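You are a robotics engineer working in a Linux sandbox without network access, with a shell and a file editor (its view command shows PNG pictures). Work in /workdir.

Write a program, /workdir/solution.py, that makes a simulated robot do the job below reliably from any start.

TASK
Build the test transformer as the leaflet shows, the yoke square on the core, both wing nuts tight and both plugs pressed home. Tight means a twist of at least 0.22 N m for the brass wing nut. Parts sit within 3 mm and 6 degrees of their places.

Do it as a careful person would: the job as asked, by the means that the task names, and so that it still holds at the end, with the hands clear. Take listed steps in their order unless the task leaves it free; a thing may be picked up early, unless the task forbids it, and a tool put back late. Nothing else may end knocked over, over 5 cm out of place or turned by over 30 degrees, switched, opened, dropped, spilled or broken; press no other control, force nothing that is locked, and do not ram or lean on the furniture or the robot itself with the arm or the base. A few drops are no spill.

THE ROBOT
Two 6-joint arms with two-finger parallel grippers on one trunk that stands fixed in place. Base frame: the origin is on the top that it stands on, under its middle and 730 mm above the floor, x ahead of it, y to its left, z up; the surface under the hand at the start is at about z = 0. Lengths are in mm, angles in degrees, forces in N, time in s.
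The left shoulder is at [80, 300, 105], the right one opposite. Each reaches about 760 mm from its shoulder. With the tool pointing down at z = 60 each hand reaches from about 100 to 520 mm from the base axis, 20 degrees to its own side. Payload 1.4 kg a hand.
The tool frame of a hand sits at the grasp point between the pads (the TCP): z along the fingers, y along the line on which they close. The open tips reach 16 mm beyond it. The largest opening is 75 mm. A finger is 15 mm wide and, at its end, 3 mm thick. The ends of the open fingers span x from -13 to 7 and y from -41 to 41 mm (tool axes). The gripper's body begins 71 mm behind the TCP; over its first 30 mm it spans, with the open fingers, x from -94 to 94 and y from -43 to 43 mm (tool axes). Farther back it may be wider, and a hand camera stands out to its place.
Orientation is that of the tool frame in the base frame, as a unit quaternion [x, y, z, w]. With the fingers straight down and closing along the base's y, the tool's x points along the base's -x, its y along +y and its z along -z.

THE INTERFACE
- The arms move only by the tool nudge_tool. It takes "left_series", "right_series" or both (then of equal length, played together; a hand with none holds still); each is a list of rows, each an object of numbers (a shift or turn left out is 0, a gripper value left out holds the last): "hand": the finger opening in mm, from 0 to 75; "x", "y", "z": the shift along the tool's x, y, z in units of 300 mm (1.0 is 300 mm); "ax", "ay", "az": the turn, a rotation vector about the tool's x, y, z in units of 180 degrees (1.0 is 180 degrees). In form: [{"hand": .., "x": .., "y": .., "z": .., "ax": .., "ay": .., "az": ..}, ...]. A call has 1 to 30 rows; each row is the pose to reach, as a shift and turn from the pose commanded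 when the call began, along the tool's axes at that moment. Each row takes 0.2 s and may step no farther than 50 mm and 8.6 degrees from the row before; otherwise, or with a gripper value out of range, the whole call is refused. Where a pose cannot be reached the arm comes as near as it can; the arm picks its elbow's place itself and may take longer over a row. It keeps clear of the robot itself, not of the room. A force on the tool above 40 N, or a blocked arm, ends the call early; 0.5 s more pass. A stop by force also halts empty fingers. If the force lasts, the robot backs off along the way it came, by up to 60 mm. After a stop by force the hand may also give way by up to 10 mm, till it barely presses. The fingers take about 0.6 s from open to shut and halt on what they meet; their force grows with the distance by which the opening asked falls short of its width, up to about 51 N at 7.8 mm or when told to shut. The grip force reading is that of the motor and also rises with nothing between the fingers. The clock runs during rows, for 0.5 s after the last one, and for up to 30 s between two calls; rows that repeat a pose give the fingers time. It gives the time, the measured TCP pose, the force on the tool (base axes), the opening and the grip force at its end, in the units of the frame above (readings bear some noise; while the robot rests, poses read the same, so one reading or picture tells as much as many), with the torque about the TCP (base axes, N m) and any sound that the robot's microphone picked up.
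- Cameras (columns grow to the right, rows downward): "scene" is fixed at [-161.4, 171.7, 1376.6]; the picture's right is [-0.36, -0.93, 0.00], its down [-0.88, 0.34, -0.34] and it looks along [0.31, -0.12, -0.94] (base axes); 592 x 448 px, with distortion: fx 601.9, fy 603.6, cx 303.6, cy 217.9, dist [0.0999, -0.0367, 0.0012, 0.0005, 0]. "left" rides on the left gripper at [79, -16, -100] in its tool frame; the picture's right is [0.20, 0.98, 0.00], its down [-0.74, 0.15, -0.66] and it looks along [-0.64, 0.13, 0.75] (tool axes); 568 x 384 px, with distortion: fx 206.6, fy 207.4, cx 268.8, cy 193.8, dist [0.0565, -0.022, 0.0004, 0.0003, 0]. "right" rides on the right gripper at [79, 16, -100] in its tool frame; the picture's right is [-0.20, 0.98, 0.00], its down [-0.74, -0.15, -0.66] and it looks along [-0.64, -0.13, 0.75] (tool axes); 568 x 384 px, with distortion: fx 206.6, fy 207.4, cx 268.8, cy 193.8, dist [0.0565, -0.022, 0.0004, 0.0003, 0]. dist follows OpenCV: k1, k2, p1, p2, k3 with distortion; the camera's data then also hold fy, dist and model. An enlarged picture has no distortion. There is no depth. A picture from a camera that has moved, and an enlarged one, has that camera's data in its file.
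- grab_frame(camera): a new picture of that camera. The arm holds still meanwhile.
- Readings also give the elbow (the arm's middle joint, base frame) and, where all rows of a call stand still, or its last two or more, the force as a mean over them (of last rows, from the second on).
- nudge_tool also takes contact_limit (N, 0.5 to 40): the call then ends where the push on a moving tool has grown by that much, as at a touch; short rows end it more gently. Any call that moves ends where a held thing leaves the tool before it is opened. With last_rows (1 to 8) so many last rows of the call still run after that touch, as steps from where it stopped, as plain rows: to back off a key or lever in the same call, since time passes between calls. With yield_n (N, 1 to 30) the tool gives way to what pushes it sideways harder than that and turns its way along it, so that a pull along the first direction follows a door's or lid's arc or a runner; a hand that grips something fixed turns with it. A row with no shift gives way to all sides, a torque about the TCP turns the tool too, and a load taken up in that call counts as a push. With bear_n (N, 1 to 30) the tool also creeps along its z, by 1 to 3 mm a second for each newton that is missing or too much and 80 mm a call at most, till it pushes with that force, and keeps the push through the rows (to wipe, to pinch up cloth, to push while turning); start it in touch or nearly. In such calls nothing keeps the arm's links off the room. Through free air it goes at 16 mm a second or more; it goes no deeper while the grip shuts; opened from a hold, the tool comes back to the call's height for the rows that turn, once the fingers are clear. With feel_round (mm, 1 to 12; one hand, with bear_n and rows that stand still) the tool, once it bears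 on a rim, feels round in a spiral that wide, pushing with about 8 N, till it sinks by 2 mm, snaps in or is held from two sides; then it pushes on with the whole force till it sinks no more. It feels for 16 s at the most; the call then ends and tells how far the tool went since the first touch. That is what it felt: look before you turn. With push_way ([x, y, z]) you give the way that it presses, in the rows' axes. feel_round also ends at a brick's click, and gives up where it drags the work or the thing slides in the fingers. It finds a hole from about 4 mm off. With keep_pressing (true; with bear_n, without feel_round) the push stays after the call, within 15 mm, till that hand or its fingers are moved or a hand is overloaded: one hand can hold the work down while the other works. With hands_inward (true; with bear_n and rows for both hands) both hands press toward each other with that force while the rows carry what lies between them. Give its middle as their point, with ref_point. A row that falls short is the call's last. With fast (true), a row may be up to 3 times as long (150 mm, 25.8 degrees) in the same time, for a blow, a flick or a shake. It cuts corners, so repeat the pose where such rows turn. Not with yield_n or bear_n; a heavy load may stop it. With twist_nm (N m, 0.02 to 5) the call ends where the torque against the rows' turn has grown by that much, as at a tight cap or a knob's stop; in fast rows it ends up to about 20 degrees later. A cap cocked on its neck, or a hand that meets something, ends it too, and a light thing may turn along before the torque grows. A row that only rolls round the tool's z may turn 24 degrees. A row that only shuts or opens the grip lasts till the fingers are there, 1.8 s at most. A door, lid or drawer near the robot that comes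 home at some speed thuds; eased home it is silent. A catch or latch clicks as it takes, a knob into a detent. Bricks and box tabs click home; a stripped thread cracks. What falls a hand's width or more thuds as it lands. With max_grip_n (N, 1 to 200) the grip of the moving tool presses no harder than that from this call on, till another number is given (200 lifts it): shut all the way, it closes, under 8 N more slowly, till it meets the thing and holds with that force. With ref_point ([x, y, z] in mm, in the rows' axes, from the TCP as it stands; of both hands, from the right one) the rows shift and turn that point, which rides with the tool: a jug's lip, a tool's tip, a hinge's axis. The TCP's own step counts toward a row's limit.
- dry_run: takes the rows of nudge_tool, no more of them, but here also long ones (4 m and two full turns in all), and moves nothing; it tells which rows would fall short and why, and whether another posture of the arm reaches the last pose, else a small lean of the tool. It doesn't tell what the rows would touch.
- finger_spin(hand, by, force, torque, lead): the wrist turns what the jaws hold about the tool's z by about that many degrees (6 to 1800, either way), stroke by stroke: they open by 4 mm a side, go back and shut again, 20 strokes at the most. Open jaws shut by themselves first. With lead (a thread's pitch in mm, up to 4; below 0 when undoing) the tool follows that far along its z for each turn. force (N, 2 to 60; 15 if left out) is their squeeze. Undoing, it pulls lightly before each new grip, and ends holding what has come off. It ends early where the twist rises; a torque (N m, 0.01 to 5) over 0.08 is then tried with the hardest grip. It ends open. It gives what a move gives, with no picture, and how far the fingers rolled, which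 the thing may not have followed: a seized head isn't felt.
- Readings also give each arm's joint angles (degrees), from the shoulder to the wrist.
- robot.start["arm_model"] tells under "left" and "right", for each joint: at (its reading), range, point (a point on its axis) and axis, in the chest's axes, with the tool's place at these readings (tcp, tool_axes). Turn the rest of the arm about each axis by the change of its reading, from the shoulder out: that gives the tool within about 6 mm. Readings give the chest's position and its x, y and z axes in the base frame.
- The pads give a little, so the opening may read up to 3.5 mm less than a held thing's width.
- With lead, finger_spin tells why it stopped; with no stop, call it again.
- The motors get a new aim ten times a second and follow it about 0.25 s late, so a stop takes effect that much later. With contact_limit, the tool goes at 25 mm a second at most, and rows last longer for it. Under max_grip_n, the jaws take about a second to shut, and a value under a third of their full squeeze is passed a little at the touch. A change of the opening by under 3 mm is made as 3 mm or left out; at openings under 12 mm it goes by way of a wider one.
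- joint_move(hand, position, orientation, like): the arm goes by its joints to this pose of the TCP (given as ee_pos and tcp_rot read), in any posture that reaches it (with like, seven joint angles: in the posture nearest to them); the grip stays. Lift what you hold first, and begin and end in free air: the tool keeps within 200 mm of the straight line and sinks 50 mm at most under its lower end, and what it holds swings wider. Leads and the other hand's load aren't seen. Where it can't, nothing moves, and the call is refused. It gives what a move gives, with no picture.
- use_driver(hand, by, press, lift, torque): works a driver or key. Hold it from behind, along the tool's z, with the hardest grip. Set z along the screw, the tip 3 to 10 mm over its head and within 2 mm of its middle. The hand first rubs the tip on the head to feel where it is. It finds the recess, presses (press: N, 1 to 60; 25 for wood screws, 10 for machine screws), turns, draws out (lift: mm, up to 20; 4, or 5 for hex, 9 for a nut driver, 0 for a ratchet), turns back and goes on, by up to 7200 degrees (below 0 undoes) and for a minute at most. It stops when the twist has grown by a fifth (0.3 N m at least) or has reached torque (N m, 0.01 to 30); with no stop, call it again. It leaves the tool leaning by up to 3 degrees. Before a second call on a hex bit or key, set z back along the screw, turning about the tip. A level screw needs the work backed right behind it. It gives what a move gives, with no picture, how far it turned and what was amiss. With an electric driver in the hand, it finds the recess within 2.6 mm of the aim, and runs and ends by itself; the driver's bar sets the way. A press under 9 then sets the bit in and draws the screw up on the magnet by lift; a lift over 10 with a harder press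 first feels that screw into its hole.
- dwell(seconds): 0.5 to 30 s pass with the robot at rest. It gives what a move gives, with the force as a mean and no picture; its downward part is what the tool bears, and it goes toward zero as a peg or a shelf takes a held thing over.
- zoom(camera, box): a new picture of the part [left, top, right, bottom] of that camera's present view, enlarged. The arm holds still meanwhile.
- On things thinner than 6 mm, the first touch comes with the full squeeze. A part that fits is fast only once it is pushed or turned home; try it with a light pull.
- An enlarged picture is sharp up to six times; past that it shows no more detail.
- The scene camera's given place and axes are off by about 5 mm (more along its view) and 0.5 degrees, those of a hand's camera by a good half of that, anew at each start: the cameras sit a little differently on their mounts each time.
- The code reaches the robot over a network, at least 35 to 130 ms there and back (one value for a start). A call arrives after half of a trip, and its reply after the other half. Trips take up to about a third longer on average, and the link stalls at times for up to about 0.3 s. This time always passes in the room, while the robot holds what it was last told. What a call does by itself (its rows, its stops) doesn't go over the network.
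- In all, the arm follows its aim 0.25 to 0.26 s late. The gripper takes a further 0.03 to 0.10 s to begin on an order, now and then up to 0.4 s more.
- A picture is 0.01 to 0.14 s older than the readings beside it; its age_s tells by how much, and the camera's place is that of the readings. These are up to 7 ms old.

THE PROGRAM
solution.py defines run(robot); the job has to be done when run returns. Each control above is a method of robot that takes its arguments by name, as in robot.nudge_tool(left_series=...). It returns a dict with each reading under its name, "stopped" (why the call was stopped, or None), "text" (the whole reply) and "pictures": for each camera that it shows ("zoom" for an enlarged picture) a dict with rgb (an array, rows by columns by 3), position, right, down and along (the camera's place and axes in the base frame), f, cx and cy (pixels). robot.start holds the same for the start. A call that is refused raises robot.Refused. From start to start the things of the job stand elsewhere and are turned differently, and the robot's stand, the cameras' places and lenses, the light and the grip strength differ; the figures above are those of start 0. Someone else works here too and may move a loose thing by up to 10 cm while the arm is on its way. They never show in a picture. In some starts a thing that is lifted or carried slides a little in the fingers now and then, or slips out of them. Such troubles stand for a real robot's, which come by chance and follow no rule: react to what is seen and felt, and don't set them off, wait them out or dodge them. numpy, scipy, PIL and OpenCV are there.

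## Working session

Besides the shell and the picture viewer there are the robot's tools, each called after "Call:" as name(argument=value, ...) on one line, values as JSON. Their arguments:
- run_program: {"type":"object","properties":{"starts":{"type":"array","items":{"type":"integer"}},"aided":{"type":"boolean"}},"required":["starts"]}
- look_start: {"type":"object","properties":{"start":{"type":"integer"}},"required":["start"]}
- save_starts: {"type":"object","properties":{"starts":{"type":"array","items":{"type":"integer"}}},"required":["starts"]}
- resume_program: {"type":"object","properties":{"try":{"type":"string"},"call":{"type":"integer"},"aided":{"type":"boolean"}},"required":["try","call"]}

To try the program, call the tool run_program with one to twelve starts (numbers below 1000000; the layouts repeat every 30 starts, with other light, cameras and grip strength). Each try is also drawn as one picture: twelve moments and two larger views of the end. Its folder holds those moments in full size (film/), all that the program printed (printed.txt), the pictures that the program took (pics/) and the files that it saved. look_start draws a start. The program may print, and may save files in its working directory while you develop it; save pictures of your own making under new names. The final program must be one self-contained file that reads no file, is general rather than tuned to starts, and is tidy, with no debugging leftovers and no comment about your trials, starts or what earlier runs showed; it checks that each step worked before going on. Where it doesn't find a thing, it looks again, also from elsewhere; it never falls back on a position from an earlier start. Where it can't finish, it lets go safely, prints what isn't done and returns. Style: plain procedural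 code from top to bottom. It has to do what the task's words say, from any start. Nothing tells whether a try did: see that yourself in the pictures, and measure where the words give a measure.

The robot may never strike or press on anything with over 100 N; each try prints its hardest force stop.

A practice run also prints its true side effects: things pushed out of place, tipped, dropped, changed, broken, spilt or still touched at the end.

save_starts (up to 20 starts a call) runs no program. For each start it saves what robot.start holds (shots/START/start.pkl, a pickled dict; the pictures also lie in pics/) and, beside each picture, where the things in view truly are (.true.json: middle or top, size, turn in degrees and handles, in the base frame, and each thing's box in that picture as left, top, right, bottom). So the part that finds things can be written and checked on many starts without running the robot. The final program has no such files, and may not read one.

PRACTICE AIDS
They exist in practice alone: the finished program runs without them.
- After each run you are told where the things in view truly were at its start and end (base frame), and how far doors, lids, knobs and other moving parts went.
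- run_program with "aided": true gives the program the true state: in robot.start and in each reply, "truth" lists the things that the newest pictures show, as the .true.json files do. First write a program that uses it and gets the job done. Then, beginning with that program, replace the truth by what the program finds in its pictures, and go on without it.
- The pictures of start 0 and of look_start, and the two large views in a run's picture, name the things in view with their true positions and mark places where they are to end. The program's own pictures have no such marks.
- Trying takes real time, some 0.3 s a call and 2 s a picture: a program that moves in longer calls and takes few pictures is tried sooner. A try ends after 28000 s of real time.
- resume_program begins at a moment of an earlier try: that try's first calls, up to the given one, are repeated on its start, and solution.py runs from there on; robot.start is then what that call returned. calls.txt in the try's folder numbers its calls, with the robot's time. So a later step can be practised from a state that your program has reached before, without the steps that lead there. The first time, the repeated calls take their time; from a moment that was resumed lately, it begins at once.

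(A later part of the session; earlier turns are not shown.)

```bash
cd /workdir && cat src/30_arm* src/40_room* src/50_move*
```

```text
# ---------------------------------------------------------------- the arms' kinematics

SHOULDER = {"left": shift(60, 300, 105), "right": shift(60, -300, 105)}
LINKS = [(shift(), "z"), (shift(20), "y"), (shift(0, 0, 264), "y"), (shift(245, 0, 60), "y"),
         (shift(74), "z"), (shift(35.3), "x")]
FLANGE = shift(131, 0, -44) @ turn("y", 90)
LOWEST, HIGHEST = np.array([-125, -60, -88, -88, -88, -118]), np.array([125, 118, 80, 88, 88, 118])
DOWN = turn("y", 180)


def chain(base, joints):
    """The frames of the six joints and of the tool."""
    frames = [base]
    for (link, axis), angle in zip(LINKS, joints):
        frames.append(frames[-1] @ link @ turn(axis, angle))
    return frames[1:] + [frames[-1] @ FLANGE]


def solve(base, poses):
    """The joint angles for one tool pose or many; NaN where it is out of reach."""
    wrist = inv(base) @ poses @ inv(LINKS[5][0] @ FLANGE)
    x, y, z = wrist[..., 0, 3], wrist[..., 1, 3], wrist[..., 2, 3]
    yaw = np.arctan2(y, x)
    ahead = np.cos(yaw) * wrist[..., 0, 0] + np.sin(yaw) * wrist[..., 1, 0]
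    across = [np.cos(yaw) * wrist[..., 1, k] - np.sin(yaw) * wrist[..., 0, k] for k in range(3)]
    pitch = np.arctan2(-wrist[..., 2, 0], ahead)
    out, up = np.hypot(x, y) - 20 - 74 * np.cos(pitch), z + 74 * np.sin(pitch)
    span = np.hypot(out, up)
    with np.errstate(invalid="ignore"):
        upper = np.arctan2(out, up) - np.arccos((264 ** 2 + span ** 2 - 245 ** 2 - 60 ** 2) / (2 * 264 * span))
    fore = np.arctan2(60, 245) - np.arctan2(up - 264 * np.cos(upper), out - 264 * np.sin(upper))
    return np.degrees(np.stack([yaw, upper, fore - upper, pitch - fore, np.arcsin(np.clip(across[0], -1, 1)),
                                np.arctan2(-across[2], across[1])], -1))


def leeway(joints):
    """The degrees left to the nearest joint limit."""
    return np.nan_to_num(np.minimum(joints - LOWEST, HIGHEST - joints).min(-1), nan=-99)


def pointing(heading, tilt=0.0, lean=0.0):
    """A tool that points down, tilted toward this heading, which is away from its camera."""
    return turn("z", heading) @ turn("y", -tilt) @ turn("x", lean) @ DOWN


# ---------------------------------------------------------------- calibration
# The unknowns: for each arm the error of its base (6), its joints (6) and its tool (6),
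# and then the stand's x, y and turn.

FIRST = {"left": 0, "right": 18}
ARM_DOUBT = [7, 4, 3, 0.5, 0.9, 0.5] + [0.5, 0.7, 0.7, 2.5, 2, 2] + [2, 2, 2, 0.4, 0.4, 0.4]
READING_DOUBT = spread(0.5, 0.5, 0.5, 0.15, 0.15, 0.15)


def true_chain(side, joints):
    error = S["errors"][FIRST[side]:]
    frames = chain(SHOULDER[side] @ from_six(error[:6]), joints + error[6:12])
    return frames[:6] + [frames[6] @ from_six(error[12:18])]


def tool_at(side, joints=None):
    """Where the tool truly is at these readings of the joints, or at the present ones."""
    return true_chain(side, S[side]["joints"] if joints is None else joints)[6]


def camera_at(side, joints=None):
    return tool_at(side, joints) @ S[side]["mount"]


def joints_for(side, poses):
    """The readings at which the tool truly has these poses."""
    error = S["errors"][FIRST[side]:]
    return solve(SHOULDER[side] @ from_six(error[:6]), poses @ inv(from_six(error[12:18]))) - error[6:12]


def stand_pose():
    return shift(*S["errors"][36:38]) @ turn("z", S["errors"][38])


def error_slopes(side, joints, pose):
    """How a thing that the camera sees at this pose seems to move, in its own frame, with the unknowns."""
    frames, back, first = true_chain(side, joints), inv(pose), FIRST[side]
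    slopes = np.zeros((6, 39))
    slopes[:, first:first + 6] = carry(back @ SHOULDER[side])
    for k, (_, axis) in enumerate(LINKS):
        slopes[:, first + 6 + k] = carry(back @ frames[k])[:, 3 + "xyz".index(axis)]
    slopes[:, first + 12:first + 18] = carry(back @ frames[6])
    return slopes


def reading_doubt(side, joints, pose):
    lever = carry(inv(pose) @ camera_at(side, joints))
    return lever @ READING_DOUBT @ lever.T


def sight_doubt(side, joints, pose):
    """How unsure it is where a thing of the stand's frame shows to the camera."""
    slopes = error_slopes(side, joints, pose)
    slopes[:, 36:] = -carry(inv(pose) @ stand_pose())[:, [0, 1, 5]]
    return slopes @ S["error doubt"] @ slopes.T + reading_doubt(side, joints, pose)


def calibrate():
    """Fits the unknowns to all sightings: of the stand, and of things that lie level on the mat."""
    stiffness, before = np.linalg.inv(spread(*ARM_DOUBT, *ARM_DOUBT, 1e4, 1e4, 30)), stand_pose()
    for _ in range(3):
        matrix, pull = stiffness.copy(), -stiffness @ S["errors"]
        for side, joints, seen, doubt, height in S["sightings"]:
            pose = camera_at(side, joints) @ seen
            slopes, doubt = error_slopes(side, joints, pose), doubt + reading_doubt(side, joints, pose)
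            if height is None:
                miss, rows = to_six(inv(stand_pose()) @ pose), slice(0, 6)
                slopes[[0, 1, 5], [36, 37, 38]] = -1
            else:
                miss, rows = to_six(inv(level(pose, height)) @ pose), slice(2, 5)
            slopes, miss, weight = slopes[rows], miss[rows], np.linalg.inv(doubt[rows, rows])
            weight /= 1 + miss @ weight @ miss / 30 * (len(S["sightings"]) > 8)
            matrix += slopes.T @ weight @ slopes
            pull -= slopes.T @ weight @ miss
        S["error doubt"] = np.linalg.inv(matrix)
        S["errors"] = S["errors"] + S["error doubt"] @ pull
    for part in S["parts"].values():
        if part["pose"] is not None:
            part["pose"] = stand_pose() @ inv(before) @ part["pose"]


def level(pose, height):
    return shift(*pose[:2, 3], height) @ turn("z", bearing(pose[:2, 0]))


# ---------------------------------------------------------------- keeping clear of things

# A finger from its tip on: z, the x of its back edge, its thickness.
FINGER = np.array([(16, -5, 3), (-12, -29, 9.5), (-32, -49, 16), (-45, -75, 21), (-52, -93, 23), (-60, -93, 24)])
# Round the stand: the table, the board, and the strip behind it with the basket and the leaflet.
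ROOM = model(fill=[("any", block((-900, 900), (-900, 900), (-90, 0))), ("any", block((-145, 185), (-440, 440), (-90, MAT))),
                   *[("any", block((x, 900), (-900, 900), (0, z))) for x, z in ((193, 124), (240, 175), (300, 280))]])
TRUNK = model(fill=[("any", block((-40, 40), (-40, 40), (0, 800)))]
              + [("any", block((15, 105), (y - 50, y + 50), (0, 150))) for y in (-300, 300)])
FOREARM = model(fill=[("any", block((-40, 290), (-45, 45), (-40, 110)))])
WRIST = model(fill=[("any", block((-95, 100), (-65, 65), (-250, 16)))])
# Changes of the shoulder, the elbow and the wrist that raise the hand.
DETOURS = [(0, 0, 0), (-4, 0, 0), (-8, 0, 0), (-14, 0, 0), (-14, 8, 0), (-22, 0, 0), (-24, 14, 0), (-32, 0, 0), (-36, 14, 0),
           (-45, 5, 0), (0, -12, 12), (0, -25, 25), (-10, -30, 40), (0, -15, 0), (0, -30, 0), (0, -25, -20)]


@lru_cache(maxsize=None)
def hand_model(opening):
    """The hand as it hides things from the cameras."""
    solids = [block((-94, 10), (-43, 43), (-85, -57)), block((-80, -8), (-36, 36), (-200, -85))]
    for s in (1, -1):
        for rows in zip(FINGER, FINGER[1:]):
            solids.append(np.array([(x, s * (opening / 2 + y), z) for z, back, thick in rows
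                                    for x in (back, 6.5) for y in (0, thick)]))
    return model(fill=[("any", p) for p in solids])


@lru_cache(maxsize=None)
def hand_balls(side, opening):
    """Balls (x, y, z, radius) that cover the hand, with more to spare the farther they are from the tips."""
    balls = []
    for z in (16, 13, 9, 4, -2, -9, -17, -26, -35, -44, -52, -60):
        back, thick = (np.interp(-z, -FINGER[:, 0], FINGER[:, k]) for k in (1, 2))
        spare = 0.04 * (16 - z)
        balls += [(x, s * (opening / 2 + y), z, spare) for s in (1, -1) for y in (spare, thick)
                  for x in np.linspace(back, 6, 3 + int((16 - z) / 9))]
    balls += [(x, y, -71, 17) for x in np.linspace(-80, -4, 6) for y in np.linspace(-30, 30, 5)]
    balls += [(-44, 0, z, 36) for z in (-100, -125, -150)]
    camera = np.array([86, -18 if side == "left" else 18, -107])
    balls += [(*p, 11) for p in np.linspace((-15, 0, -125), camera, 10)] + [(*camera, 24)]
    return np.array(balls, float)


def held_balls(shape, grip):
    """Points on a held part, in the tool's frame."""
    edges = shape["edges"]
    points = edges[::max(1, len(edges) // 150), :3]
    return np.c_[apply(grip, points), np.zeros(len(points))]


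def obstacles(side, without=()):
    """All that an arm has to keep clear of: (model, the inverse of its pose)."""
    other = true_chain(other_side(side), S[other_side(side)]["joints"])
    found = [(ROOM, stand_pose()), (FOREARM, other[2]), (WRIST, other[6])]
    found += [(part["shape"], part["pose"]) for name, part in S["parts"].items()
              if part["pose"] is not None and name not in without]
    return [(shape, inv(pose)) for shape, pose in found]


def other_side(side):
    return "right" if side == "left" else "left"


def gaps(balls, poses, things, most=25.0):
    """For each pose: the least distance between balls in its frame and these obstacles."""
    least = np.full(len(poses), float(most))
    for shape, back in things:
        local = back @ poses
        points = balls[:, :3] @ local[:, :3, :3].transpose(0, 2, 1) + local[:, None, :3, 3]
        reach = balls[:, 3:] + most
        pose, ball = np.nonzero(((points > shape["corners"][0] - reach) & (points < shape["corners"][-1] + reach)).all(-1))
        if len(pose):
            beyond = np.abs(points[pose, ball][:, None] - shape["middles"]) - shape["halves"]
            distance = norm(np.maximum(beyond, 0)) + np.minimum(beyond.max(-1), 0)
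            np.minimum.at(least, pose, distance.min(1) - balls[ball, 3])
    return least


def gap(balls, pose, things):
    return gaps(balls, pose[None], things)[0]


def link_gaps(side, joints, things):
    """For each set of joint angles: the least distance of the forearm and the wrist from the obstacles and the trunk."""
    yaw, upper, elbow, wrist, aside, _ = np.radians(joints).T[..., None]
    fore, hand = upper + elbow, upper + elbow + wrist
    along, over = np.array([0, 60, 120, 180, 245, 245, 245]), np.array([40, 40, 40, 40, 60, 60, 60])
    beyond = np.array([0, 0, 0, 0, 0, 74, 74]) + np.cos(aside) * (0, 0, 0, 0, 0, 0, 35)
    across = np.sin(aside) * (0, 0, 0, 0, 0, 0, 35)
    out = 20 + 264 * np.sin(upper) + along * np.cos(fore) + over * np.sin(fore) + beyond * np.cos(hand)
    up = 264 * np.cos(upper) - along * np.sin(fore) + over * np.cos(fore) - beyond * np.sin(hand)
    points = np.stack([out * np.cos(yaw) - across * np.sin(yaw), out * np.sin(yaw) + across * np.cos(yaw), up], -1)
    poses = np.tile(EYE, (7 * len(joints), 1, 1))
    poses[:, :3, 3] = apply(SHOULDER[side], points).reshape(-1, 3)
    least = gaps(np.array([(0, 0, 0, 46.0)]), poses, things + [(TRUNK, EYE)]).reshape(-1, 7).min(1)
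    return np.minimum(least, camera_gaps(side, joints))


def camera_gaps(side, joints):
    """For each set of joint angles: the least distance of the hand's camera from its own upper arm and shoulder."""
    _, upper, elbow, wrist, aside, roll = np.radians(joints).T
    off = -18 if side == "left" else 18
    y, z = off * np.cos(roll) + 130 * np.sin(roll), off * np.sin(roll) - 130 * np.cos(roll)
    beyond, across = 74 + 59 * np.cos(aside) - y * np.sin(aside), 59 * np.sin(aside) + y * np.cos(aside)
    plane = 264j + (245 + 60j + (beyond + 1j * z) * np.exp(-1j * wrist)) * np.exp(-1j * elbow)
    from_arm = np.hypot(np.abs(plane - 1j * np.clip(plane.imag, 0, 264)), across) - 42
    plane = 20 + plane * np.exp(-1j * upper)
    return np.minimum(from_arm, np.hypot(np.abs(plane - 1j * np.minimum(plane.imag, 0)), across) - 48) - 24


def arm_gap(side, joints, balls, things):
    return min(gap(balls, tool_at(side, joints), things), link_gaps(side, joints[None], things)[0])


def moving_balls(side, opening=None):
    """The hand with what it holds."""
    arm = S[side]
    balls = hand_balls(side, round(arm["opening"] if opening is None else opening))
    if arm["holds"]:
        balls = np.vstack([balls, held_balls(S["parts"][arm["holds"]]["shape"], arm["grip"])])
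    return balls


def strides(a, b, millimetres, degrees):
    """How many steps of that size the tool needs between two sets of joint angles."""
    poses = [chain(EYE, q)[6] for q in np.linspace(a, b, 7)]
    return 6 * max((np.array(apart(p, q)) / (millimetres, degrees)).max() for p, q in zip(poses, poses[1:]))


def find_way(side, goal, opening, margin):
    """Joint angles to pass on a free way to the goal: straight, or by as small a detour as will do."""
    start, balls, things = S[side]["joints"], moving_balls(side, opening), obstacles(side)
    spare = [min(margin, arm_gap(side, q, balls, things) - 1.5) for q in (start, goal)]
    known = {}

    def free(a, b):
        if (key := (*a, *b)) not in known:
            count = int(strides(a, b, 14, 5)) + 2
            first, last = (s if q is end else margin for s, q, end in zip(spare, (a, b), (start, goal)))
            known[key] = all(arm_gap(side, a + (b - a) * k / count, balls, things)
                             >= min(margin, first + 2 * k - 2, last + 2 * (count - k) - 2)
                             for k in sorted(range(1, count + 1), key=lambda k: k % 4))
        return known[key]

    for pair in sorted(((a, b) for a in DETOURS for b in DETOURS), key=lambda pair: np.abs(pair).sum()):
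        vias = [np.clip(q + (0, *detour, 0, 0), LOWEST, HIGHEST) for q, detour in zip((start, goal), pair) if any(detour)]
        way = [start, *vias, goal]
        if all(free(a, b) for a, b in zip(way, way[1:])):
            return way[1:]
    return None


# ---------------------------------------------------------------- moving
# The joints are springs with friction. So each aim leads the angles that are wanted: by
# what friction holds back, by the sag under the load, and by the force to be exerted.

STIFFNESS = np.array([80, 80, 80, 10, 10, 10])  # N m per radian
FRICTION = np.array([0.15, 0.26, 0.25, 0.22, 0.2, 0.18])  # degrees
PARKED = {"left": np.array([35, -15, -5, 85, 0, 0.0]), "right": np.array([-35, -15, -5, 85, 0, 0.0])}
WEIGHTS = {"red coil": 3.0, "blue coil": 3.0, "yoke": 5.5, "bar": 2.0, "plate": 0.4}  # N


def note_readings(reply):
    S["time"] = reply["time"]
    for side in SIDES:
        pose = shift(*reply[side + "_ee_pos"])
        pose[:3, :3] = Rotation.from_quat(reply[side + "_tcp_rot"]).as_matrix()
        S[side].update(joints=solve(SHOULDER[side], pose), reading=pose, width=reply[side + "_grip_width"],
                       force=np.array(reply[side + "_ft_force"]), moment=np.array(reply[side + "_moment"]))


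def compliance(side, joints, point):
    """The matrix that takes a force (N) at a point, and a torque (N m), to the joints' give."""
    frames = true_chain(side, joints)
    axes = np.array([frame[:3, "xyz".index(axis)] for frame, (_, axis) in zip(frames, LINKS)])
    levers = (point - np.array([frame[:3, 3] for frame in frames[:6]])) / 1000
    return np.degrees(np.c_[np.cross(axes, levers), axes] / STIFFNESS[:, None])


def aim_for(side, joints, load=(0, 0, 0, 0, 0, 0), point=(0, 0, 14)):
    """The aim that keeps these angles while a point of the tool's frame exerts a force and a torque."""
    arm, tool = S[side], tool_at(side, joints)
    aim = joints + arm["droop"] + compliance(side, joints, apply(tool, point)) @ load
    if arm["holds"] in WEIGHTS:
        middle = apply(tool @ arm["grip"], S["parts"][arm["holds"]]["shape"]["corners"].mean(0))
        aim += compliance(side, joints, middle)[:, 2] * WEIGHTS[arm["holds"]]
    return aim


def settle(side, angles):
    """Commands the pose that the arm has, after it fell short of its aim by an unknown amount."""
    arm = S[side]
    arm["aim"], attitude = arm["joints"], Rotation.from_matrix(arm["reading"][:3, :3]).as_quat()
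    with suppress(S["robot"].Refused):
        note_readings(S["robot"].joint_move(hand=side, position=arm["reading"][:3, 3].tolist(),
                                            orientation=attitude.tolist(), like=list(angles)))


def send(side, aims, opening=None, fast=False):
    """Plays joint aims as rows, with one opening or one for each. Tells why the robot stopped early, if it did."""
    arm, steps, aims = S[side], [], np.clip(aims, LOWEST - 1.5, HIGHEST + 1.5)
    for before, aim, hand in zip([arm["aim"], *aims], aims, np.broadcast_to(opening, len(aims))):
        count = 1 + int(strides(before, aim, 47, 25 if fast else 8.2))
        steps += [(step, hand) for step in np.linspace(before, aim, count + 1)[1:]]
    for first in range(0, len(steps), 30):
        back, rows = inv(chain(EYE, arm["aim"])[6]), []
        for aim, hand in steps[first:first + 30]:
            six = to_six(back @ chain(EYE, aim)[6]) / (300, 300, 300, 180, 180, 180)
            rows.append(dict(zip(("x", "y", "z", "ax", "ay", "az"), six.tolist())))
            if hand is not None:
                rows[-1]["hand"] = arm["opening"] = float(hand)
        reply = S["robot"].nudge_tool(**{side + "_series": rows}, **({"fast": True} if fast else {}))
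        note_readings(reply)
        arm["aim"] = arm["joints"] if reply["stopped"] else aim
        if reply["stopped"]:
            note("STOPPED " + reply["stopped"])
            return reply["stopped"]
        if "out of reach" in reply["text"]:
            note("STOPPED out of reach")
            settle(side, reply[side + "_joint angles"])
            return "out of reach"
    return None


def play(side, path, opening=None, loads=None, point=(0, 0, 14), fast=False):
    """Leads the arm through these joint angles, with a load to exert at each if there is any."""
    arm, rubbing, aims = S[side], np.zeros(6), []
    if leeway(np.array(path)).min() < -0.5:
        return "out of reach"
    for k, (before, joints) in enumerate(zip([arm["joints"], *path], path)):
        rubbing = np.clip(rubbing + (joints - before) / 0.08, -1, 1)
        aims.append(aim_for(side, joints, np.zeros(6) if loads is None else loads[k], point) + FRICTION * rubbing)
    return send(side, aims, opening, fast)


def rows_along(way, millimetres=44.0, degrees=7.8):
    """Joint angles along a way, in steps no longer than that, which begin and end gently."""
    path, legs = [], list(zip(way, way[1:]))
    for k, (a, b) in enumerate(legs):
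        length = strides(a, b, millimetres, degrees)
        head, tail = [0.5] * (k == 0), [0.5, 0.15] * (k == len(legs) - 1)
        steps = np.array(head + [1.0] * max(int(np.ceil(length - sum(head + tail))), not head + tail) + tail)
        path += [a + (b - a) * share for share in np.cumsum(steps) / steps.sum()]
    return path


def hinders(side, joints):
    """Whether an arm is near where the other one would be at these joint angles."""
    other = other_side(side)
    return gaps(moving_balls(other), tool_at(other, joints)[None], obstacles(other)[1:3], 70)[0] < 60


def travel(side, goal, opening=None):
    """Takes the arm round all that is known to the goal's joint angles. Tells whether it got there."""
    arm, other = S[side], other_side(side)
    if leeway(goal) > 0 and np.abs(S[other]["joints"] - PARKED[other]).max() < 3 and hinders(other, goal):
        travel(other, PARKED[other] * (2.7, 1, 1, 1, 1, 1))
    way = (find_way(side, goal, opening, 12) or find_way(side, goal, opening, 6)) if leeway(goal) > 0 else None
    if way is None or play(side, rows_along([arm["joints"], *way], 32.0 if arm["holds"] else 44.0) + [goal], opening):
        return False
    arm["droop"] = arm["droop"] + 0.1 * np.clip(goal - arm["joints"], -0.6, 0.6)
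    return True


def line(side, start, goal, step):
    """Joint angles that take the tool straight from one pose to another, and gently to rest."""
    distance, angle = apart(start, goal)
    count = int(max(distance / step, angle / 3.5)) + 1
    shares = [*(np.arange(1, count) / count), 1 - 0.25 / count, 1]
    return list(joints_for(side, np.array([between(start, goal, share) for share in shares])))


def glide(side, goal, step=10.0, opening=None):
    return play(side, line(side, tool_at(side), goal, step), opening)


def downward(newtons):
    return np.array([0, 0, -newtons, 0, 0, 0.0])


def open_to(side, opening, rows=3):
    return send(side, [S[side]["aim"]] * rows, opening)
```

```bash
cd /workdir && cat src/60_look* src/65_find*
```

```text
# ---------------------------------------------------------------- taking pictures

def camera_pose(shot):
    pose = shift(*shot["position"])
    pose[:3, :3] = Rotation.from_matrix(np.array([shot["right"], shot["down"], shot["along"]]).T).as_matrix()
    return pose


def box_around(lens, points):
    """The part of a camera's view that shows these points of its frame."""
    size = np.array(lens["rgb"].shape[1::-1])
    flat = points[:, :2] / np.maximum(points[:, 2:], 10)
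    flat *= 1 + lens["dist"][0] * np.minimum(norm(flat), 1)[:, None] ** 2 * 0.7
    pixels = np.clip(flat * lens["f"] + (lens["cx"], lens["cy"]), 0, size)
    half = size / 2 * np.clip((np.ptp(pixels, axis=0) / size).max(), 1 / 6, 1)
    middle = np.clip((pixels.min(0) + pixels.max(0)) / 2, half, size - half)
    return np.round(np.r_[middle - half, middle + half]).astype(int).tolist()


def enlarge(side, points):
    """An enlarged picture of a hand's camera that shows these points of its frame."""
    shot = S["robot"].zoom(camera=side, box=box_around(S[side]["lens"], points))["pictures"]["zoom"]
    S[side]["joints"] = solve(SHOULDER[side], camera_pose(shot) @ inv(S[side]["read mount"]))
    other = tool_at(other_side(side))
    return dict(prepare(shot, S[side]["mat"]), side=side, joints=S[side]["joints"], width=S[side]["width"],
                other=other if norm((other - tool_at(side))[:3, 3]) < 450 else None)


def around(centre, radius):
    """Points round a place, for framing it."""
    return centre + radius * np.vstack([np.eye(3), -np.eye(3)])


def camera_of(picture):
    return camera_at(picture["side"], picture["joints"])


def screens_for(picture, without=()):
    """What may hide things in a hand camera's picture, in its frame."""
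    side, back = picture["side"], inv(camera_of(picture))
    screens = [(part["shape"], back @ part["pose"], 0.3) for name, part in S["parts"].items()
               if part["pose"] is not None and name not in without]
    hands = [(S[side], inv(S[side]["mount"]), picture["width"], 1.5)]
    if picture["other"] is not None:
        hands.append((S[other_side(side)], back @ picture["other"], S[other_side(side)]["width"], 3.0))
    for arm, tool, width, growth in hands:
        screens.append((hand_model(round(width)), tool, growth))
        if arm["holds"] and arm["holds"] not in without:
            screens.append((S["parts"][arm["holds"]]["shape"], tool @ arm["grip"], 0.7))
    return screens


def viewpoints(side, target, distances, way=(0, 0, -1)):
    """Joint angles from which the camera has the target clear of the fingers, best first.

    Best is to look along the given way from the first distance, with little travel.
    """
    arm = S[side]
    heading = bearing(target - SHOULDER[side][:3, 3])
    turns = np.array([pointing(heading + h, t) for h in range(-120, 121, 20) for t in range(-30, 61, 6)])
    poses, costs = [], []
    for rank, distance in enumerate(distances):
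        for above in (16, 23, 30):
            sight = turn("x", above)[:3, 2] * distance
            tools = turns.copy()
            tools[:, :3, 3] = target - turns[:, :3, :3] @ apply(arm["mount"], sight)
            slant = np.degrees(np.arccos(np.clip(turns[:, :3, :3] @ arm["mount"][:3, :3] @ unit(sight) @ way, -1, 1)))
            poses.append(tools)
            costs.append(np.maximum(slant, 12) + 8 * rank)
    joints = joints_for(side, np.vstack(poses))
    costs = np.concatenate(costs) + 0.15 * np.abs(joints - arm["joints"]).max(1)
    balls, things = moving_balls(side), obstacles(side)
    usable = np.flatnonzero(leeway(joints) > 1)
    for k in usable[np.argsort(costs[usable])]:
        tool = tool_at(side, joints[k])
        if apply(tool, balls[:, :3])[:, 2].min() > S["headroom"] and arm_gap(side, joints[k], balls, things) > 18:
            yield joints[k]


def go_and_see(side, target, distances, way=(0, 0, -1)):
    """Brings the camera to where it sees the target well."""
    for _, joints in zip(range(4), viewpoints(side, np.asarray(target, float), distances, way)):
        if travel(side, joints):
            return True
    return False


# ---------------------------------------------------------------- finding the stand and the parts

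# All things on the board, the large ones first, since they are then ruled out in the search for the small.
KINDS = {"stand": "stand", "red coil": "red coil", "blue coil": "blue coil", "plate": "plate", "bar": "bar",
         "plate rack": "plate rack", "bar rack": "bar rack", "yoke": "yoke", "holder": "holder",
         "left spacer": "spacer", "right spacer": "spacer", "lamp plug": "lamp plug",
         "bridging plug": "bridging plug", "left nut": "nut", "right nut": "nut"}
LOOSE = [name for name in KINDS if name not in ("stand", "plate rack", "bar rack", "holder")]
PERIODS = {"spacer": 90, "red coil": 360, "blue coil": 360}  # the turns after which parts look the same; else 180
SMALL = ("nut", "lamp plug", "bridging plug")


def begin(robot):
    S.clear()
    S.update(robot=robot, errors=np.zeros(39), sightings=[], headroom=180, done=[], left={}, right={})
    S["parts"] = {name: {"kind": kind, "shape": SHAPES[kind], "pose": None, "seat": None, "last": None,
                         "refuted": [], "bad grips": []} for name, kind in KINDS.items()}
    note_readings(robot.start)
    for side in SIDES:
        arm, lens = S[side], robot.start["pictures"][side]
        mount = inv(arm["reading"]) @ camera_pose(lens)
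        arm.update({"aim": arm["joints"], "opening": arm["width"], "holds": None, "grip": None, "lens": lens,
                    "droop": np.zeros(6),
                    "read mount": mount, "mount": mount, "mat": mat_tint(tints(lens["rgb"]))})


def spot_stand():
    """Finds the stand roughly with the scene camera. The arms make way if they hide it."""
    lens, shape = S["robot"].start["pictures"]["scene"], SHAPES["stand"]
    area = np.array([(150, -290), (520, 290)])
    points = apply(inv(camera_pose(lens)), block(*area.T, (0, 0)))
    best, seen = 0.45, None
    for outward in (None, 0, 40, -30):
        for side, s in zip(SIDES, (1, -1)):
            if outward is not None:
                raised = np.r_[S[side]["joints"][0], PARKED[side][1:]]
                play(side, rows_along([S[side]["joints"], raised, PARKED[side] + (s * outward, 0, 0, 0, 0, 0)]))
        shot = S["robot"].zoom(camera="scene", box=box_around(lens, points))["pictures"]["zoom"]
        picture, camera = prepare(shot, mat_tint(tints(shot["rgb"]))), camera_pose(shot)
        depths = depth_map(picture, [])
        found = sorted(guesses(shape, [(EYE, range(-30, 31, 10))], picture, camera, depths, area), key=lambda g: -g[0])
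        for _, pose, step in found[:4]:
            fit = match(shape, inv(camera) @ pose, picture, [], planar_doubt(shape, pose, step, step, 15, 1, 1, 5), 0.7, depths)
            note("spot", fit)
            if fit["worth"] > best:
                best, seen = fit["worth"], camera @ fit["pose"]
        if best > 0.62:
            break
    if seen is not None:
        S["errors"][36:] = *seen[:2, 3], bearing(seen[:2, 0])
        S["error doubt"] = spread(*ARM_DOUBT, *ARM_DOUBT, 14, 14, 2)
        S["parts"]["stand"].update(seat=EYE, pose=stand_pose())
    return seen is not None


def find_fingertips(side):
    """Corrects the camera's place on the hand by the open fingertips."""
    arm = S[side]
    back, half = inv(arm["read mount"]), arm["width"] / 2
    pictures = [enlarge(side, apply(back, block((-10, 8), (y - 5, y + 5), (0, 20)))) for y in (-half, half)]
    doubt = carry(arm["read mount"]) @ spread(3, 3, 5, 0.1, 0.1, 0.1) @ carry(arm["read mount"]).T
    tips = tips_model(arm["width"])
    fits = [refine(tips, shift(x, y, z) @ back, pictures, [], doubt, (30, 22, 15, 10, 6, 4, 3), back)
            for x in (-3.5, 0, 3.5) for y in (-3, 0, 3) for z in (-8, 0, 8)]
    best = max(fits, key=lambda fit: fit["met"])
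    print("tips", side, round(best["met"], 2), (best["pose"] @ inv(back))[:3, 3].round(1))
    if best["met"] > 0.72:
        arm["mount"] = inv(best["pose"])
    return best["met"] > 0.72


def see_stand(side, about=(0, 0, 70), radius=130):
    """Looks at the stand from where the hand is. Gives its pose as it shows from there, and calibrates by it."""
    picture = enlarge(side, around(apply(inv(camera_at(side)) @ stand_pose(), about), radius))
    doubt = 2 * sight_doubt(side, picture["joints"], stand_pose())
    fit = match(S["parts"]["stand"]["shape"], inv(camera_of(picture)) @ stand_pose(), picture,
                screens_for(picture, ["stand"]), doubt, 0.7)
    note("stand", fit)
    if fit["met"] < 0.58 or fit["count"] < 40:
        return None
    S["sightings"].append((side, picture["joints"], fit["pose"], np.linalg.inv(fit["information"] + 1e-3 * np.eye(6)), None))
    calibrate()
    return camera_of(picture) @ fit["pose"]


def calibrate_arm(side):
    """Shows the stand to a hand's camera from several sides."""
    inward, tips, count = (-1 if side == "left" else 1), False, 0
    for way in ((7, 0, -7), (4, 4 * inward, -8), (0, 7 * inward, -7), (6, 3 * inward, -6), (2, 0, -9)):
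        if (count < 3 or not tips) and go_and_see(side, apply(stand_pose(), (-10, 0, 60)), (260, 230, 200), unit(np.array(way))):
            tips = tips or find_fingertips(side)
            count += see_stand(side, (-10, 0, 60), 150) is not None
    return tips and count >= 2


def board_area(margin=0.0):
    return stand_pose()[:2, 3] + np.array([(-150 - margin, -445 - margin), (185, 445 + margin)])


def overlaps(name, pose):
    """Whether a part at this pose would lie deep inside a thing that is known."""
    others = [(part["shape"], inv(part["pose"])) for other, part in S["parts"].items()
              if part["pose"] is not None and other != name and (other != "holder" or "plug" not in name)]
    return gap(held_balls(S["parts"][name]["shape"], EYE), pose, others) < -4.5


def pins_show(shape, pose, picture, screens):
    """How much speaks for a plug's pins being where this pose has them; 0 if they would be hidden."""
    points = apply(pose, [(0, y, -z) for y in (-9.5, 9.5) for z in np.linspace(3, 14, 12)])
    points -= 2.2 * unit(points)
    pixels = to_pixels(picture, points)
    seen = in_picture(picture, pixels) & ~hidden(points, [(shape, pose, -0.2), *screens])
    return np.mean(seen * (look_up(paint_map(picture, "brass"), pixels, 2) - 0.3))


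def search(name, pictures, usual=True, starts=()):
    """Looks for a part at these poses and all over the pictures, and notes where it lies if it is there."""
    part, found, tried, fits = S["parts"][name], [], [], []
    shape, small = part["shape"], part["kind"] in SMALL
    ways = rests(part["kind"])[:1 + small + (part["kind"] == "nut")] if usual else rests(part["kind"])
    part["pose"] = None
    for picture in pictures:
        screens = screens_for(picture)
        view = picture, screens, depth_map(picture, screens)
        found += [(*guess, view) for guess in guesses(shape, ways, picture, camera_of(picture), view[2], board_area(55 * small))]
    found.sort(key=lambda guess: -guess[0])
    for score, pose, step, (picture, screens, depths) in [(2, pose, 4.0, view) for pose in starts] + found:
        if len(tried) == 10 or score < max(0.35, 0.7 * found[0][0] if found else 0):
            break
        if any(seen is picture and apart(pose, other)[0] < 15 and apart(pose, other)[1] < 25 for seen, other in tried):
            continue
        tried.append((picture, pose))
        doubt = planar_doubt(shape, pose, step, step, 3, 1 + 5 * small, 1 + 5 * small, 7)
        both = [match(shape, inv(camera_of(picture)) @ pose, picture, screens, doubt, 0.8, depths)]
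        if name == "bridging plug":
            both.append(judge(dict(both[0], pose=both[0]["pose"] @ shift(0, 0, 26) @ turn("y", 180)), shape, picture, depths))
        for fit in both:
            pose, worth = camera_of(picture) @ fit["pose"], fit["worth"] * min(1, fit["seen"] + 0.15)
            if worth > 0.56 and (score == 2 or not overlaps(name, pose)):
                worth += 0.7 * pins_show(shape, fit["pose"], picture, screens) if "plug" in name else 0
                worth *= 0.8 ** sum(norm(pose[:3, 3] - place) < 15 for place in part["refuted"])
                fits.append((worth, fit, picture))
    note("search " + name, max(fits, key=lambda entry: entry[0])[1] if fits else None)
    if fits:
        note_pose(name, *max(fits, key=lambda entry: entry[0])[1:])
    return bool(fits)


def note_pose(name, fit, picture):
    """Notes where a part was seen. One that lies level on the mat or its rack also calibrates the arm."""
    part, pose = S["parts"][name], camera_of(picture) @ fit["pose"]
    height = rests(part["kind"])[0][0][2, 3]
    sure = part["kind"] not in SMALL and fit["worth"] > 0.75 and fit["seen"] > 0.7
    if sure and abs(pose[2, 3] - height) < 5 and apart(pose, level(pose, height))[1] < 3:
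        doubt = np.linalg.inv(fit["information"] + 1e-3 * np.eye(6)) + spread(0, 0, 0.5, 0.2, 0.2, 0)
        S["sightings"].append((picture["side"], picture["joints"], fit["pose"], doubt, height))
        calibrate()
    part["pose"] = pose = camera_of(picture) @ fit["pose"]
    if name + " rack" in S["parts"] and S["parts"][name + " rack"]["pose"] is None and abs(pose[2, 3] - MAT - 12) < 5:
        S["parts"][name + " rack"]["pose"] = level(pose, MAT)


def survey(side, places, distances=(290, 250, 215)):
    """Pictures of these places on the board, given from the stand."""
    pictures = []
    for x, y in places:
        target = apply(stand_pose(), (x, y, MAT))
        if go_and_see(side, target, distances):
            pictures.append(enlarge(side, apply(inv(camera_at(side)), target + block((-100, 100), (-125, 125), (0, 0)))))
    return pictures


def at_rest(kind, pose):
    """The pose in which a part would rest that was seen like this, or None if it is near none."""
    middle = SHAPES[kind]["corners"].mean(0)
    for rest, _ in rests(kind):
        spin = pose[:3, :3] @ rest[:3, :3].T
        near = turn("z", bearing((spin[0, 0] + spin[1, 1], spin[1, 0] - spin[0, 1]))) @ rest
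        miss = apply(pose, middle) - apply(near, middle)
        if abs(miss[2]) < 4 and apart(pose, near)[1] < (11 if kind == "nut" else 6):
            return shift(*miss[:2]) @ near
    return None


def frame_part(side, shape, pose, margin):
    """An enlarged picture of a model at this pose."""
    corners = shape["corners"]
    return enlarge(side, apply(inv(camera_at(side)) @ pose, corners + margin * np.sign(corners - corners.mean(0))))


def see_part(side, name, unsure=4.0):
    """Looks at a loose part from where the hand is. Tells whether it is still about where it was."""
    part = S["parts"][name]
    shape, rest = part["shape"], at_rest(part["kind"], part["pose"])
    pose, tilt = (part["pose"], 5) if rest is None else (rest, 1)
    if unsure > 3 and part["kind"] in SMALL:
        return search(name, [frame_part(side, shape, pose, 12 + 2 * unsure)], False, [pose])
    picture = frame_part(side, shape, pose, 4 + 2 * unsure)
    doubt = planar_doubt(shape, pose, unsure, unsure, 3 if rest is None else 1.5, tilt, tilt, 1 + unsure)
    fit = match(shape, inv(camera_of(picture)) @ pose, picture, screens_for(picture, [name]), doubt, 0.8)
    note("see " + name, fit)
    if fit["worth"] > 0.56:
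        note_pose(name, fit, picture)
    return fit["worth"] > 0.56


def park(side):
    return np.abs(S[side]["joints"] - PARKED[side]).max() < 3 or travel(side, PARKED[side])


def near_side(point):
    return "left" if point[1] > stand_pose()[1, 3] else "right"


def look_round(usual=True, aside=0):
    """Pictures the whole board, and finds all that is loose on it anew."""
    pictures = []
    for side, s in zip(SIDES, (1, -1)):
        park(other_side(side))
        places = ((-50, 130), (95, 130), (95, 270), (95, 390), (-50, 390), (-50, 270))
        pictures += survey(side, [(x - aside, s * (y - aside)) for x, y in places])
    park("right")
    loose = [name for name, part in S["parts"].items() if part["seat"] is None and "rack" not in name]
    for name in loose:
        S["parts"][name]["pose"] = None
    for name in loose:
        if not search(name, pictures) and not usual:
            search(name, pictures, False)


def find(name):
    """Looks for a part round where it last was, and then all over the board."""
    part = S["parts"][name]
    if part["last"] is not None:
        side, (x, y, _) = near_side(part["last"]), apply(inv(stand_pose()), part["last"])
        park(other_side(side))
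        for place in ((x, y), (x - 60, y + 40), (x + 60, y - 40)):
            if search(name, survey(side, [np.clip(place, (-90, -400), (110, 400))]), False):
                return True
    for aside in (0, 45):
        if part["pose"] is None:
            look_round(False, aside)
    return part["pose"] is not None


def grip_doubt(side, scale):
    """How a held part may have slid and swung between the pads."""
    lever = carry(inv(S[side]["grip"]) @ shift(0, 0, 8))
    return lever @ spread(scale, 0.7, scale, 1.0, 2 * scale, 1.0) @ lever.T


def note_grip(side, grip, slack=1.0):
    """Notes how a part was seen in the hand, but for what the pads would not let it do."""
    arm, pad = S[side], shift(0, 0, 8)
    most = np.array([99, slack, 99, 2.5 * slack, 180, 2.5 * slack])
    slip = np.clip(to_six(inv(pad) @ grip @ arm["taken at"] @ pad), -most, most)
    arm["grip"] = pad @ from_six(slip) @ inv(arm["taken at"] @ pad)


def see_held(side, unsure=2.0):
    """Looks how the part sits in the hand. Tells whether it is there."""
    arm = S[side]
    shape, back = S["parts"][arm["holds"]]["shape"], inv(arm["mount"])
    picture = frame_part(side, shape, tool_at(side) @ arm["grip"], 4 + 2 * unsure)
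    screens = [(hand_model(round(picture["width"])), back, 1.5)]
    for scale in (unsure, 3 * unsure):
        fit = match(shape, back @ arm["grip"], picture, screens, grip_doubt(side, scale), 0.75)
        note("held " + arm["holds"], fit)
        if fit["worth"] > 0.55 or (fit["met"] > 0.68 and fit["worth"] > 0.4):
            print("   moved in hand", to_six(shift(0, 0, -8) @ arm["mount"] @ fit["pose"] @ inv(arm["grip"]) @ shift(0, 0, 8)).round(1))
            note_grip(side, arm["mount"] @ fit["pose"])
            return True
    return False


def note(what, fit=None, *more):
    if isinstance(fit, dict): print("%6.1f %s met %.2f like %.2f seen %.2f n %d" % (S.get("time", 0), what, fit["met"], fit["like"], fit["seen"], fit["count"]))
    else: print("%6.1f" % S.get("time", 0), what, *([] if fit is None else [fit]), *more)
```

```bash
cd /workdir && cat src/70_grips*
```

```text
# ---------------------------------------------------------------- choosing a grip

ALONG_X, ALONG_Y, ALONG_Z = turn("z", 90), EYE, turn("x", 90)
COIL_SITES = ([(shift(x, 0, z) @ ALONG_Y, 56, (x != 0) * 8 + (z < 9) * 8) for x in (0, -16, 16) for z in (48.75, 1.25)]
              + [(shift(x, y, 25) @ ALONG_Z, 50, 8) for x, y in ((0, 20), (0, -20), (18, 0), (0, 0))])
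# Where the pads may meet a part: (a frame whose y is the line on which they close, the width there, a cost).
SITES = {"spacer": [(shift(0, 0, 6) @ way, 48, 0) for way in (ALONG_X, ALONG_Y)],
         "red coil": COIL_SITES, "blue coil": COIL_SITES,
         "plate": [(shift(0, y, 4.5) @ ALONG_X, 48, abs(y) / 4) for y in (0, -20, 20)],
         "yoke": [(shift(0, 0, 17) @ ALONG_X, 26, 0)],
         "bar": [(shift(0, 0, 6) @ ALONG_X, 22, 0)],
         "nut": [(shift(0, 0, 14), 34, 0)],
         "lying nut": [(shift(x, 0, 5.5) @ ALONG_Z, 11, 0) for x in (-4.6, 4.6)],
         "bridging plug": [(shift(0, 0, 15), 32, 0), (shift(0, 0, 17) @ ALONG_X, 13, 3)],
         "lamp plug": [(shift(0, 0, 10), 32, 0), (shift(0, 0, 11) @ ALONG_X, 13, 3)]}
# The points of a pad (x, z) that may come to lie on a site; the farther from its edges, the better.
PAD = [(-2, 0), (-1, 4), (0, 7)] + [(x, z) for z in (9, 10, 11, 12, 13) for x in (-3, 0, 3)]
ROOMY, NARROW = 13, 6  # by how much the fingers open beyond a part's width


@lru_cache(maxsize=None)
def grips(kind):
    """All grips on a kind of part: the tool's poses in its frame, the widths and the costs."""
    rows = [(site @ turn("y", angle) @ turn("z", flip) @ shift(-x, 0, -z), width, cost + (z / 6.5) ** 2 + abs(x) / 6)
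            for site, width, cost in SITES[kind] for angle in range(0, 360, 5) for flip in (0, 180)
            for x, z in ([(0.5, 12.5)] if kind == "lying nut" else PAD)]
    return tuple(np.array(column) for column in zip(*rows))


def lying_nut(name, pose):
    return S["parts"][name]["kind"] == "nut" and pose[2, 2] < 0.7


def strain(side, tools, rises):
    """What it costs an arm to have the tool at these poses and above them; infinite where it can't."""
    spare = np.min([leeway(joints_for(side, shift(0, 0, rise) @ tools)) for rise in rises], axis=0)
    tilt = np.degrees(np.arccos(np.clip(-tools[..., 2, 2], -1, 1)))
    return np.where((spare > 2.5) & (tilt < 80), 0.5 * np.maximum(9 - spare, 0) + (tilt / 35) ** 2, np.inf)


def crowding(side, tools, openings, things, rises):
    """What it costs to have the arm this near to things, here and on its way up; infinite where it touches."""
    links = np.min([link_gaps(side, np.nan_to_num(joints_for(side, shift(0, 0, rise) @ tools)), things)
                    for rise in {rises[0], rises[-1]}], axis=0)
    costs = np.where(links > 8, np.maximum(18 - links, 0) / 2, np.inf)
    for opening in np.unique(openings):
        own, balls = openings == opening, hand_balls(side, min(opening, 75))
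        least = np.min([gaps(balls, shift(0, 0, rise) @ tools[own], things[1:], 6) for rise in rises], axis=0)
        free = (least > 0.2) & (gaps(balls, tools[own], things[:1], 1) > -0.3)
        costs[own] += np.where(free, 5 * (1 - least / 6) ** 2, np.inf)
    return costs


def above_mat(tools, widths):
    tips = np.array([(x, s, z) for x, z in ((6, 16), (-5, 16), (-75, -45), (97, -107)) for s in (-1, 1)], float)
    heights = tools[..., 2, [0, 2]] @ tips[:, [0, 2]].T + tools[..., 2, 3:]
    return heights.min(-1) - np.abs(tools[..., 2, 1]) * (widths / 2 + 5) > MAT - 0.3


def cheapest(costs, more):
    """The index with the least cost once a further cost is added, which is only worked out where it matters."""
    order = np.argsort(costs)[:np.isfinite(costs).sum()]
    best, least = None, np.inf
    for first in range(0, min(len(order), 6000), 150):
        some = order[first:first + 150]
        if costs[some[0]] >= least:
            break
        totals = costs[some] + more(some)
        if totals.min() < least:
            best, least = some[totals.argmin()], totals.min()
    return best, least


def things_around(side, name):
    """The obstacles for planning: the other arm will make way."""
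    things = obstacles(side, [name])
    return things[:1] + things[3:]


def choose_grip(side, name, start, goals, entry, goal_costs=0.0):
    """The best grip for taking a part from a pose to one of the goals: (cost, side, tool in the part, width, goal)."""
    goals = shift(0, 0, 20) @ start[None] if goals is None else goals
    part = S["parts"][name]
    tools, widths, costs = grips("lying nut" if lying_nut(name, start) else part["kind"])
    itself = (part["shape"], inv(start))
    over_mat = abs(start[1, 3] - stand_pose()[1, 3]) < 425
    for bad_side, bad, penalty in part["bad grips"]:
        costs = costs + penalty * (bad_side == side) * ((tools[:, :3, :3] * bad[:3, :3]).sum((1, 2)) > 2.85)
    costs = costs + np.where(above_mat(start @ tools, widths) | (not over_mat), strain(side, start @ tools, (0, 60)), np.inf)
    tools, widths, costs = (column[np.isfinite(costs)] for column in (tools, widths, costs))
    ends = goals[:, None] @ tools
    costs = np.where(above_mat(ends, widths), costs + strain(side, ends, (0, entry + 25)), np.inf)
    overlook = ends[..., 2, :3] @ (S[side]["mount"][:3, 3] - (0, 0, 10))
    costs += np.where(overlook > 12, np.maximum(75 - overlook, 0) / 6 + 8 * (overlook < 45), np.inf)
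    costs += np.reshape(goal_costs, (-1, 1))
    things = things_around(side, name)

    def more(some):
        goal, grip = np.unravel_index(some, costs.shape)
        taking = crowding(side, start @ tools[grip], widths[grip] + NARROW, things, (0, 12, 30, 60))
        taking += np.minimum(crowding(side, start @ tools[grip], widths[grip] + 30, things, (60, 80, 105)), 20)
        taking += crowding(side, start @ tools[grip], widths[grip] + 14, things[:1] + [itself], (0, 12))
        leaving = crowding(side, ends[goal, grip], widths[grip] + NARROW, things, np.arange(0, entry + 20, 14))
        if lying_nut(name, start):
            leaving += crowding(side, ends[goal, grip] @ shift(0, 0, -16), widths[grip] + NARROW, things, (0, 25))
        return taking + np.maximum(leaving, crowding(side, ends[goal, grip], widths[grip], things, (0,)))

    best, cost = cheapest(costs.ravel(), more)
    if best is None:
        return np.inf, side, None, None, None
    goal, grip = np.unravel_index(best, costs.shape)
    far_side = (start[1, 3] + goals[goal][1, 3] - 2 * stand_pose()[1, 3]) * (-1 if side == "left" else 1)
    return cost + 4 * (far_side > 0), side, tools[grip], widths[grip], goals[goal]


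def free_spots(name, near):
    """Places on the mat with room to put a part down and take it anew: in turn handy for one arm and for both."""
    part, things = S["parts"][name], things_around("left", name)[1:]
    places = np.array([stand_pose() @ shift(x, y, 25) for x in range(-115, 111, 25) for y in range(-385, 386, 35)])
    room = gaps(np.zeros((1, 4)), places, things, 170) - min(np.ptp(part["shape"]["corners"], axis=0).max() / 2, 45)
    spans = np.array([norm(places[:, :2, 3] - SHOULDER[side][:2, 3]) for side in SIDES])
    costs = np.maximum(70 - room, 0) + 0.08 * norm(places[:, :2, 3] - near[:2])
    spots, usable = [], room > 15
    for strain_ in (0.2 * np.abs(spans.min(0) - 290), 0.4 * spans.max(0)) * 2:
        if usable.any():
            spots.append(places[np.where(usable, costs + strain_, np.inf).argmin(), :2, 3])
            usable &= norm(places[:, :2, 3] - spots[-1]) > 55
    return spots


def stops_at(name, spot):
    """The poses in which a part may be left at this place, clear of other things."""
    part = S["parts"][name]
    ways = [rest for rest, _ in rests(part["kind"]) if rest[2, 3] < MAT + 0.1 or part["kind"] not in ("plate", "bar")]
    stops = np.array([shift(*spot) @ turn("z", angle) @ shift(*-apply(rest, part["shape"]["corners"].mean(0))[:2]) @ rest
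                      for rest in (ways[:1] if "plug" in name else ways) for angle in range(0, 360, 30)])
    return stops[gaps(held_balls(part["shape"], EYE), stops, things_around("left", name)[1:]) > 8]


def stages_at(name, spot, goals, entry):
    """The poses in which a part may be left here on its way to the goals, and what going on from them costs.

    A lying nut is left on the rim of its hub, from where it tips upright.
    """
    part = S["parts"][name]
    if lying_nut(name, part["pose"]):
        leans = np.array([30, -30, 35, -35] * 24)
        stops = [shift(*spot, 2) @ turn("z", k // 4 * 15) @ resting(part["shape"], turn("y", lean))
                 for k, lean in enumerate(leans)]
        return np.array(stops), np.abs(leans) - 30.0
    stops = stops_at(name, spot)
    onward = np.array([min(choose_grip(side, name, stop, goals, entry)[0] for side in SIDES) for stop in stops])
    good = stops[np.isfinite(onward)]
    nearness = [min((apart(stop, other)[1] for other in good), default=np.inf) for stop in stops]
    return stops, np.minimum(onward, 60 + np.array(nearness) / 3)


def plan(name, goals, entry):
    """The next move that brings a part toward one of its goals, or None, and whether it ends there.

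    Where no grip suits both ends, the part is first put down elsewhere, turned or stood up.
    """
    start = S["parts"][name]["pose"]
    direct = min((choose_grip(side, name, start, goals, entry) for side in SIDES), key=lambda move: move[0])
    best, least = (direct[1:], True), direct[0]
    takers = [side for side in SIDES if least > 22 and np.isfinite(choose_grip(side, name, start, None, 0)[0])]
    for rank, spot in enumerate(free_spots(name, start[:3, 3]) if takers else []):
        if least < 25 + 10 * rank:
            break
        stops, onward = stages_at(name, spot, goals, entry)
        for side in takers if np.isfinite(onward).any() else []:
            move = choose_grip(side, name, start, stops, 35, onward)
            if move[0] < least:
                best, least = (move[1:], False), move[0]
    return best if np.isfinite(least) else (None, False)


def plan_push(side, name):
    """A push with shut fingers that gives a cramped part more room: the tool's pose at its start, and its shift."""
    part = S["parts"][name]
    things, points = things_around(side, name), held_balls(part["shape"], EYE)
    middle = apply(part["pose"], part["shape"]["corners"].mean(0))
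    outline = apply(part["pose"], points[:, :3]) - middle
    funnel = np.array([(0, 0, z, radius) for z, radius in ((30, 0), (60, 25), (100, 60))], float)
    slants = [(tilt, 0) for tilt in (-15, 0, 12, 24, 36)] + [(10, lean) for lean in (-35, -20, 20, 35)]
    turns = np.array([pointing(heading, *slant) for heading in range(0, 360, 15) for slant in slants])
    pushes = []
    for angle in range(0, 360, 15):
        way = turn("z", angle)[:3, 0]
        behind = -(outline @ way)[np.abs(outline @ turn("z", angle)[:3, 1]) < 12].min()
        for length in (25, 45, 70):
            passed = gaps(points, np.array([shift(*way * d) @ part["pose"] for d in np.linspace(0, length, 8)]), things[1:])
            end = middle + way * length
            room = min(passed[-1], 20) + 0.4 * gaps(funnel, shift(*end[:2])[None], things[1:], 40)[0] - 0.05 * length
            inside = np.minimum(end[:2] - board_area()[0], board_area()[1] - (60, 0) - end[:2]).min()
            if passed.min() > min(passed[0], 3) - 1.5:
                pushes.append((room + 0.4 * min(inside - 45, 0), way, behind, length))
    for _, way, behind, length in sorted(pushes, key=lambda push: -push[0])[:25]:
        tools = np.vstack([shift(*(middle - way * (behind + d))[:2], MAT + 5) @ turns @ shift(0, 0, -14) for d in (8, 15)])
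        costs = strain(side, tools, (0, 50))
        tools, costs, shut = tools[np.isfinite(costs)], costs[np.isfinite(costs)], np.zeros(np.isfinite(costs).sum(), int)
        costs += crowding(side, tools, shut, things + [(part["shape"], inv(part["pose"]))], (0, 15, 30, 50))
        for along in np.linspace(0, length + 7, 4)[1:]:
            tools, shut, costs = (column[np.isfinite(costs)] for column in (tools, shut, costs))
            later = shift(*way * along) @ tools
            costs += strain(side, later, (0,)) + crowding(side, later, shut, things, (0,))
        if np.isfinite(costs).any():
            return tools[costs.argmin()], way * (length + 7)
    return None, None
```

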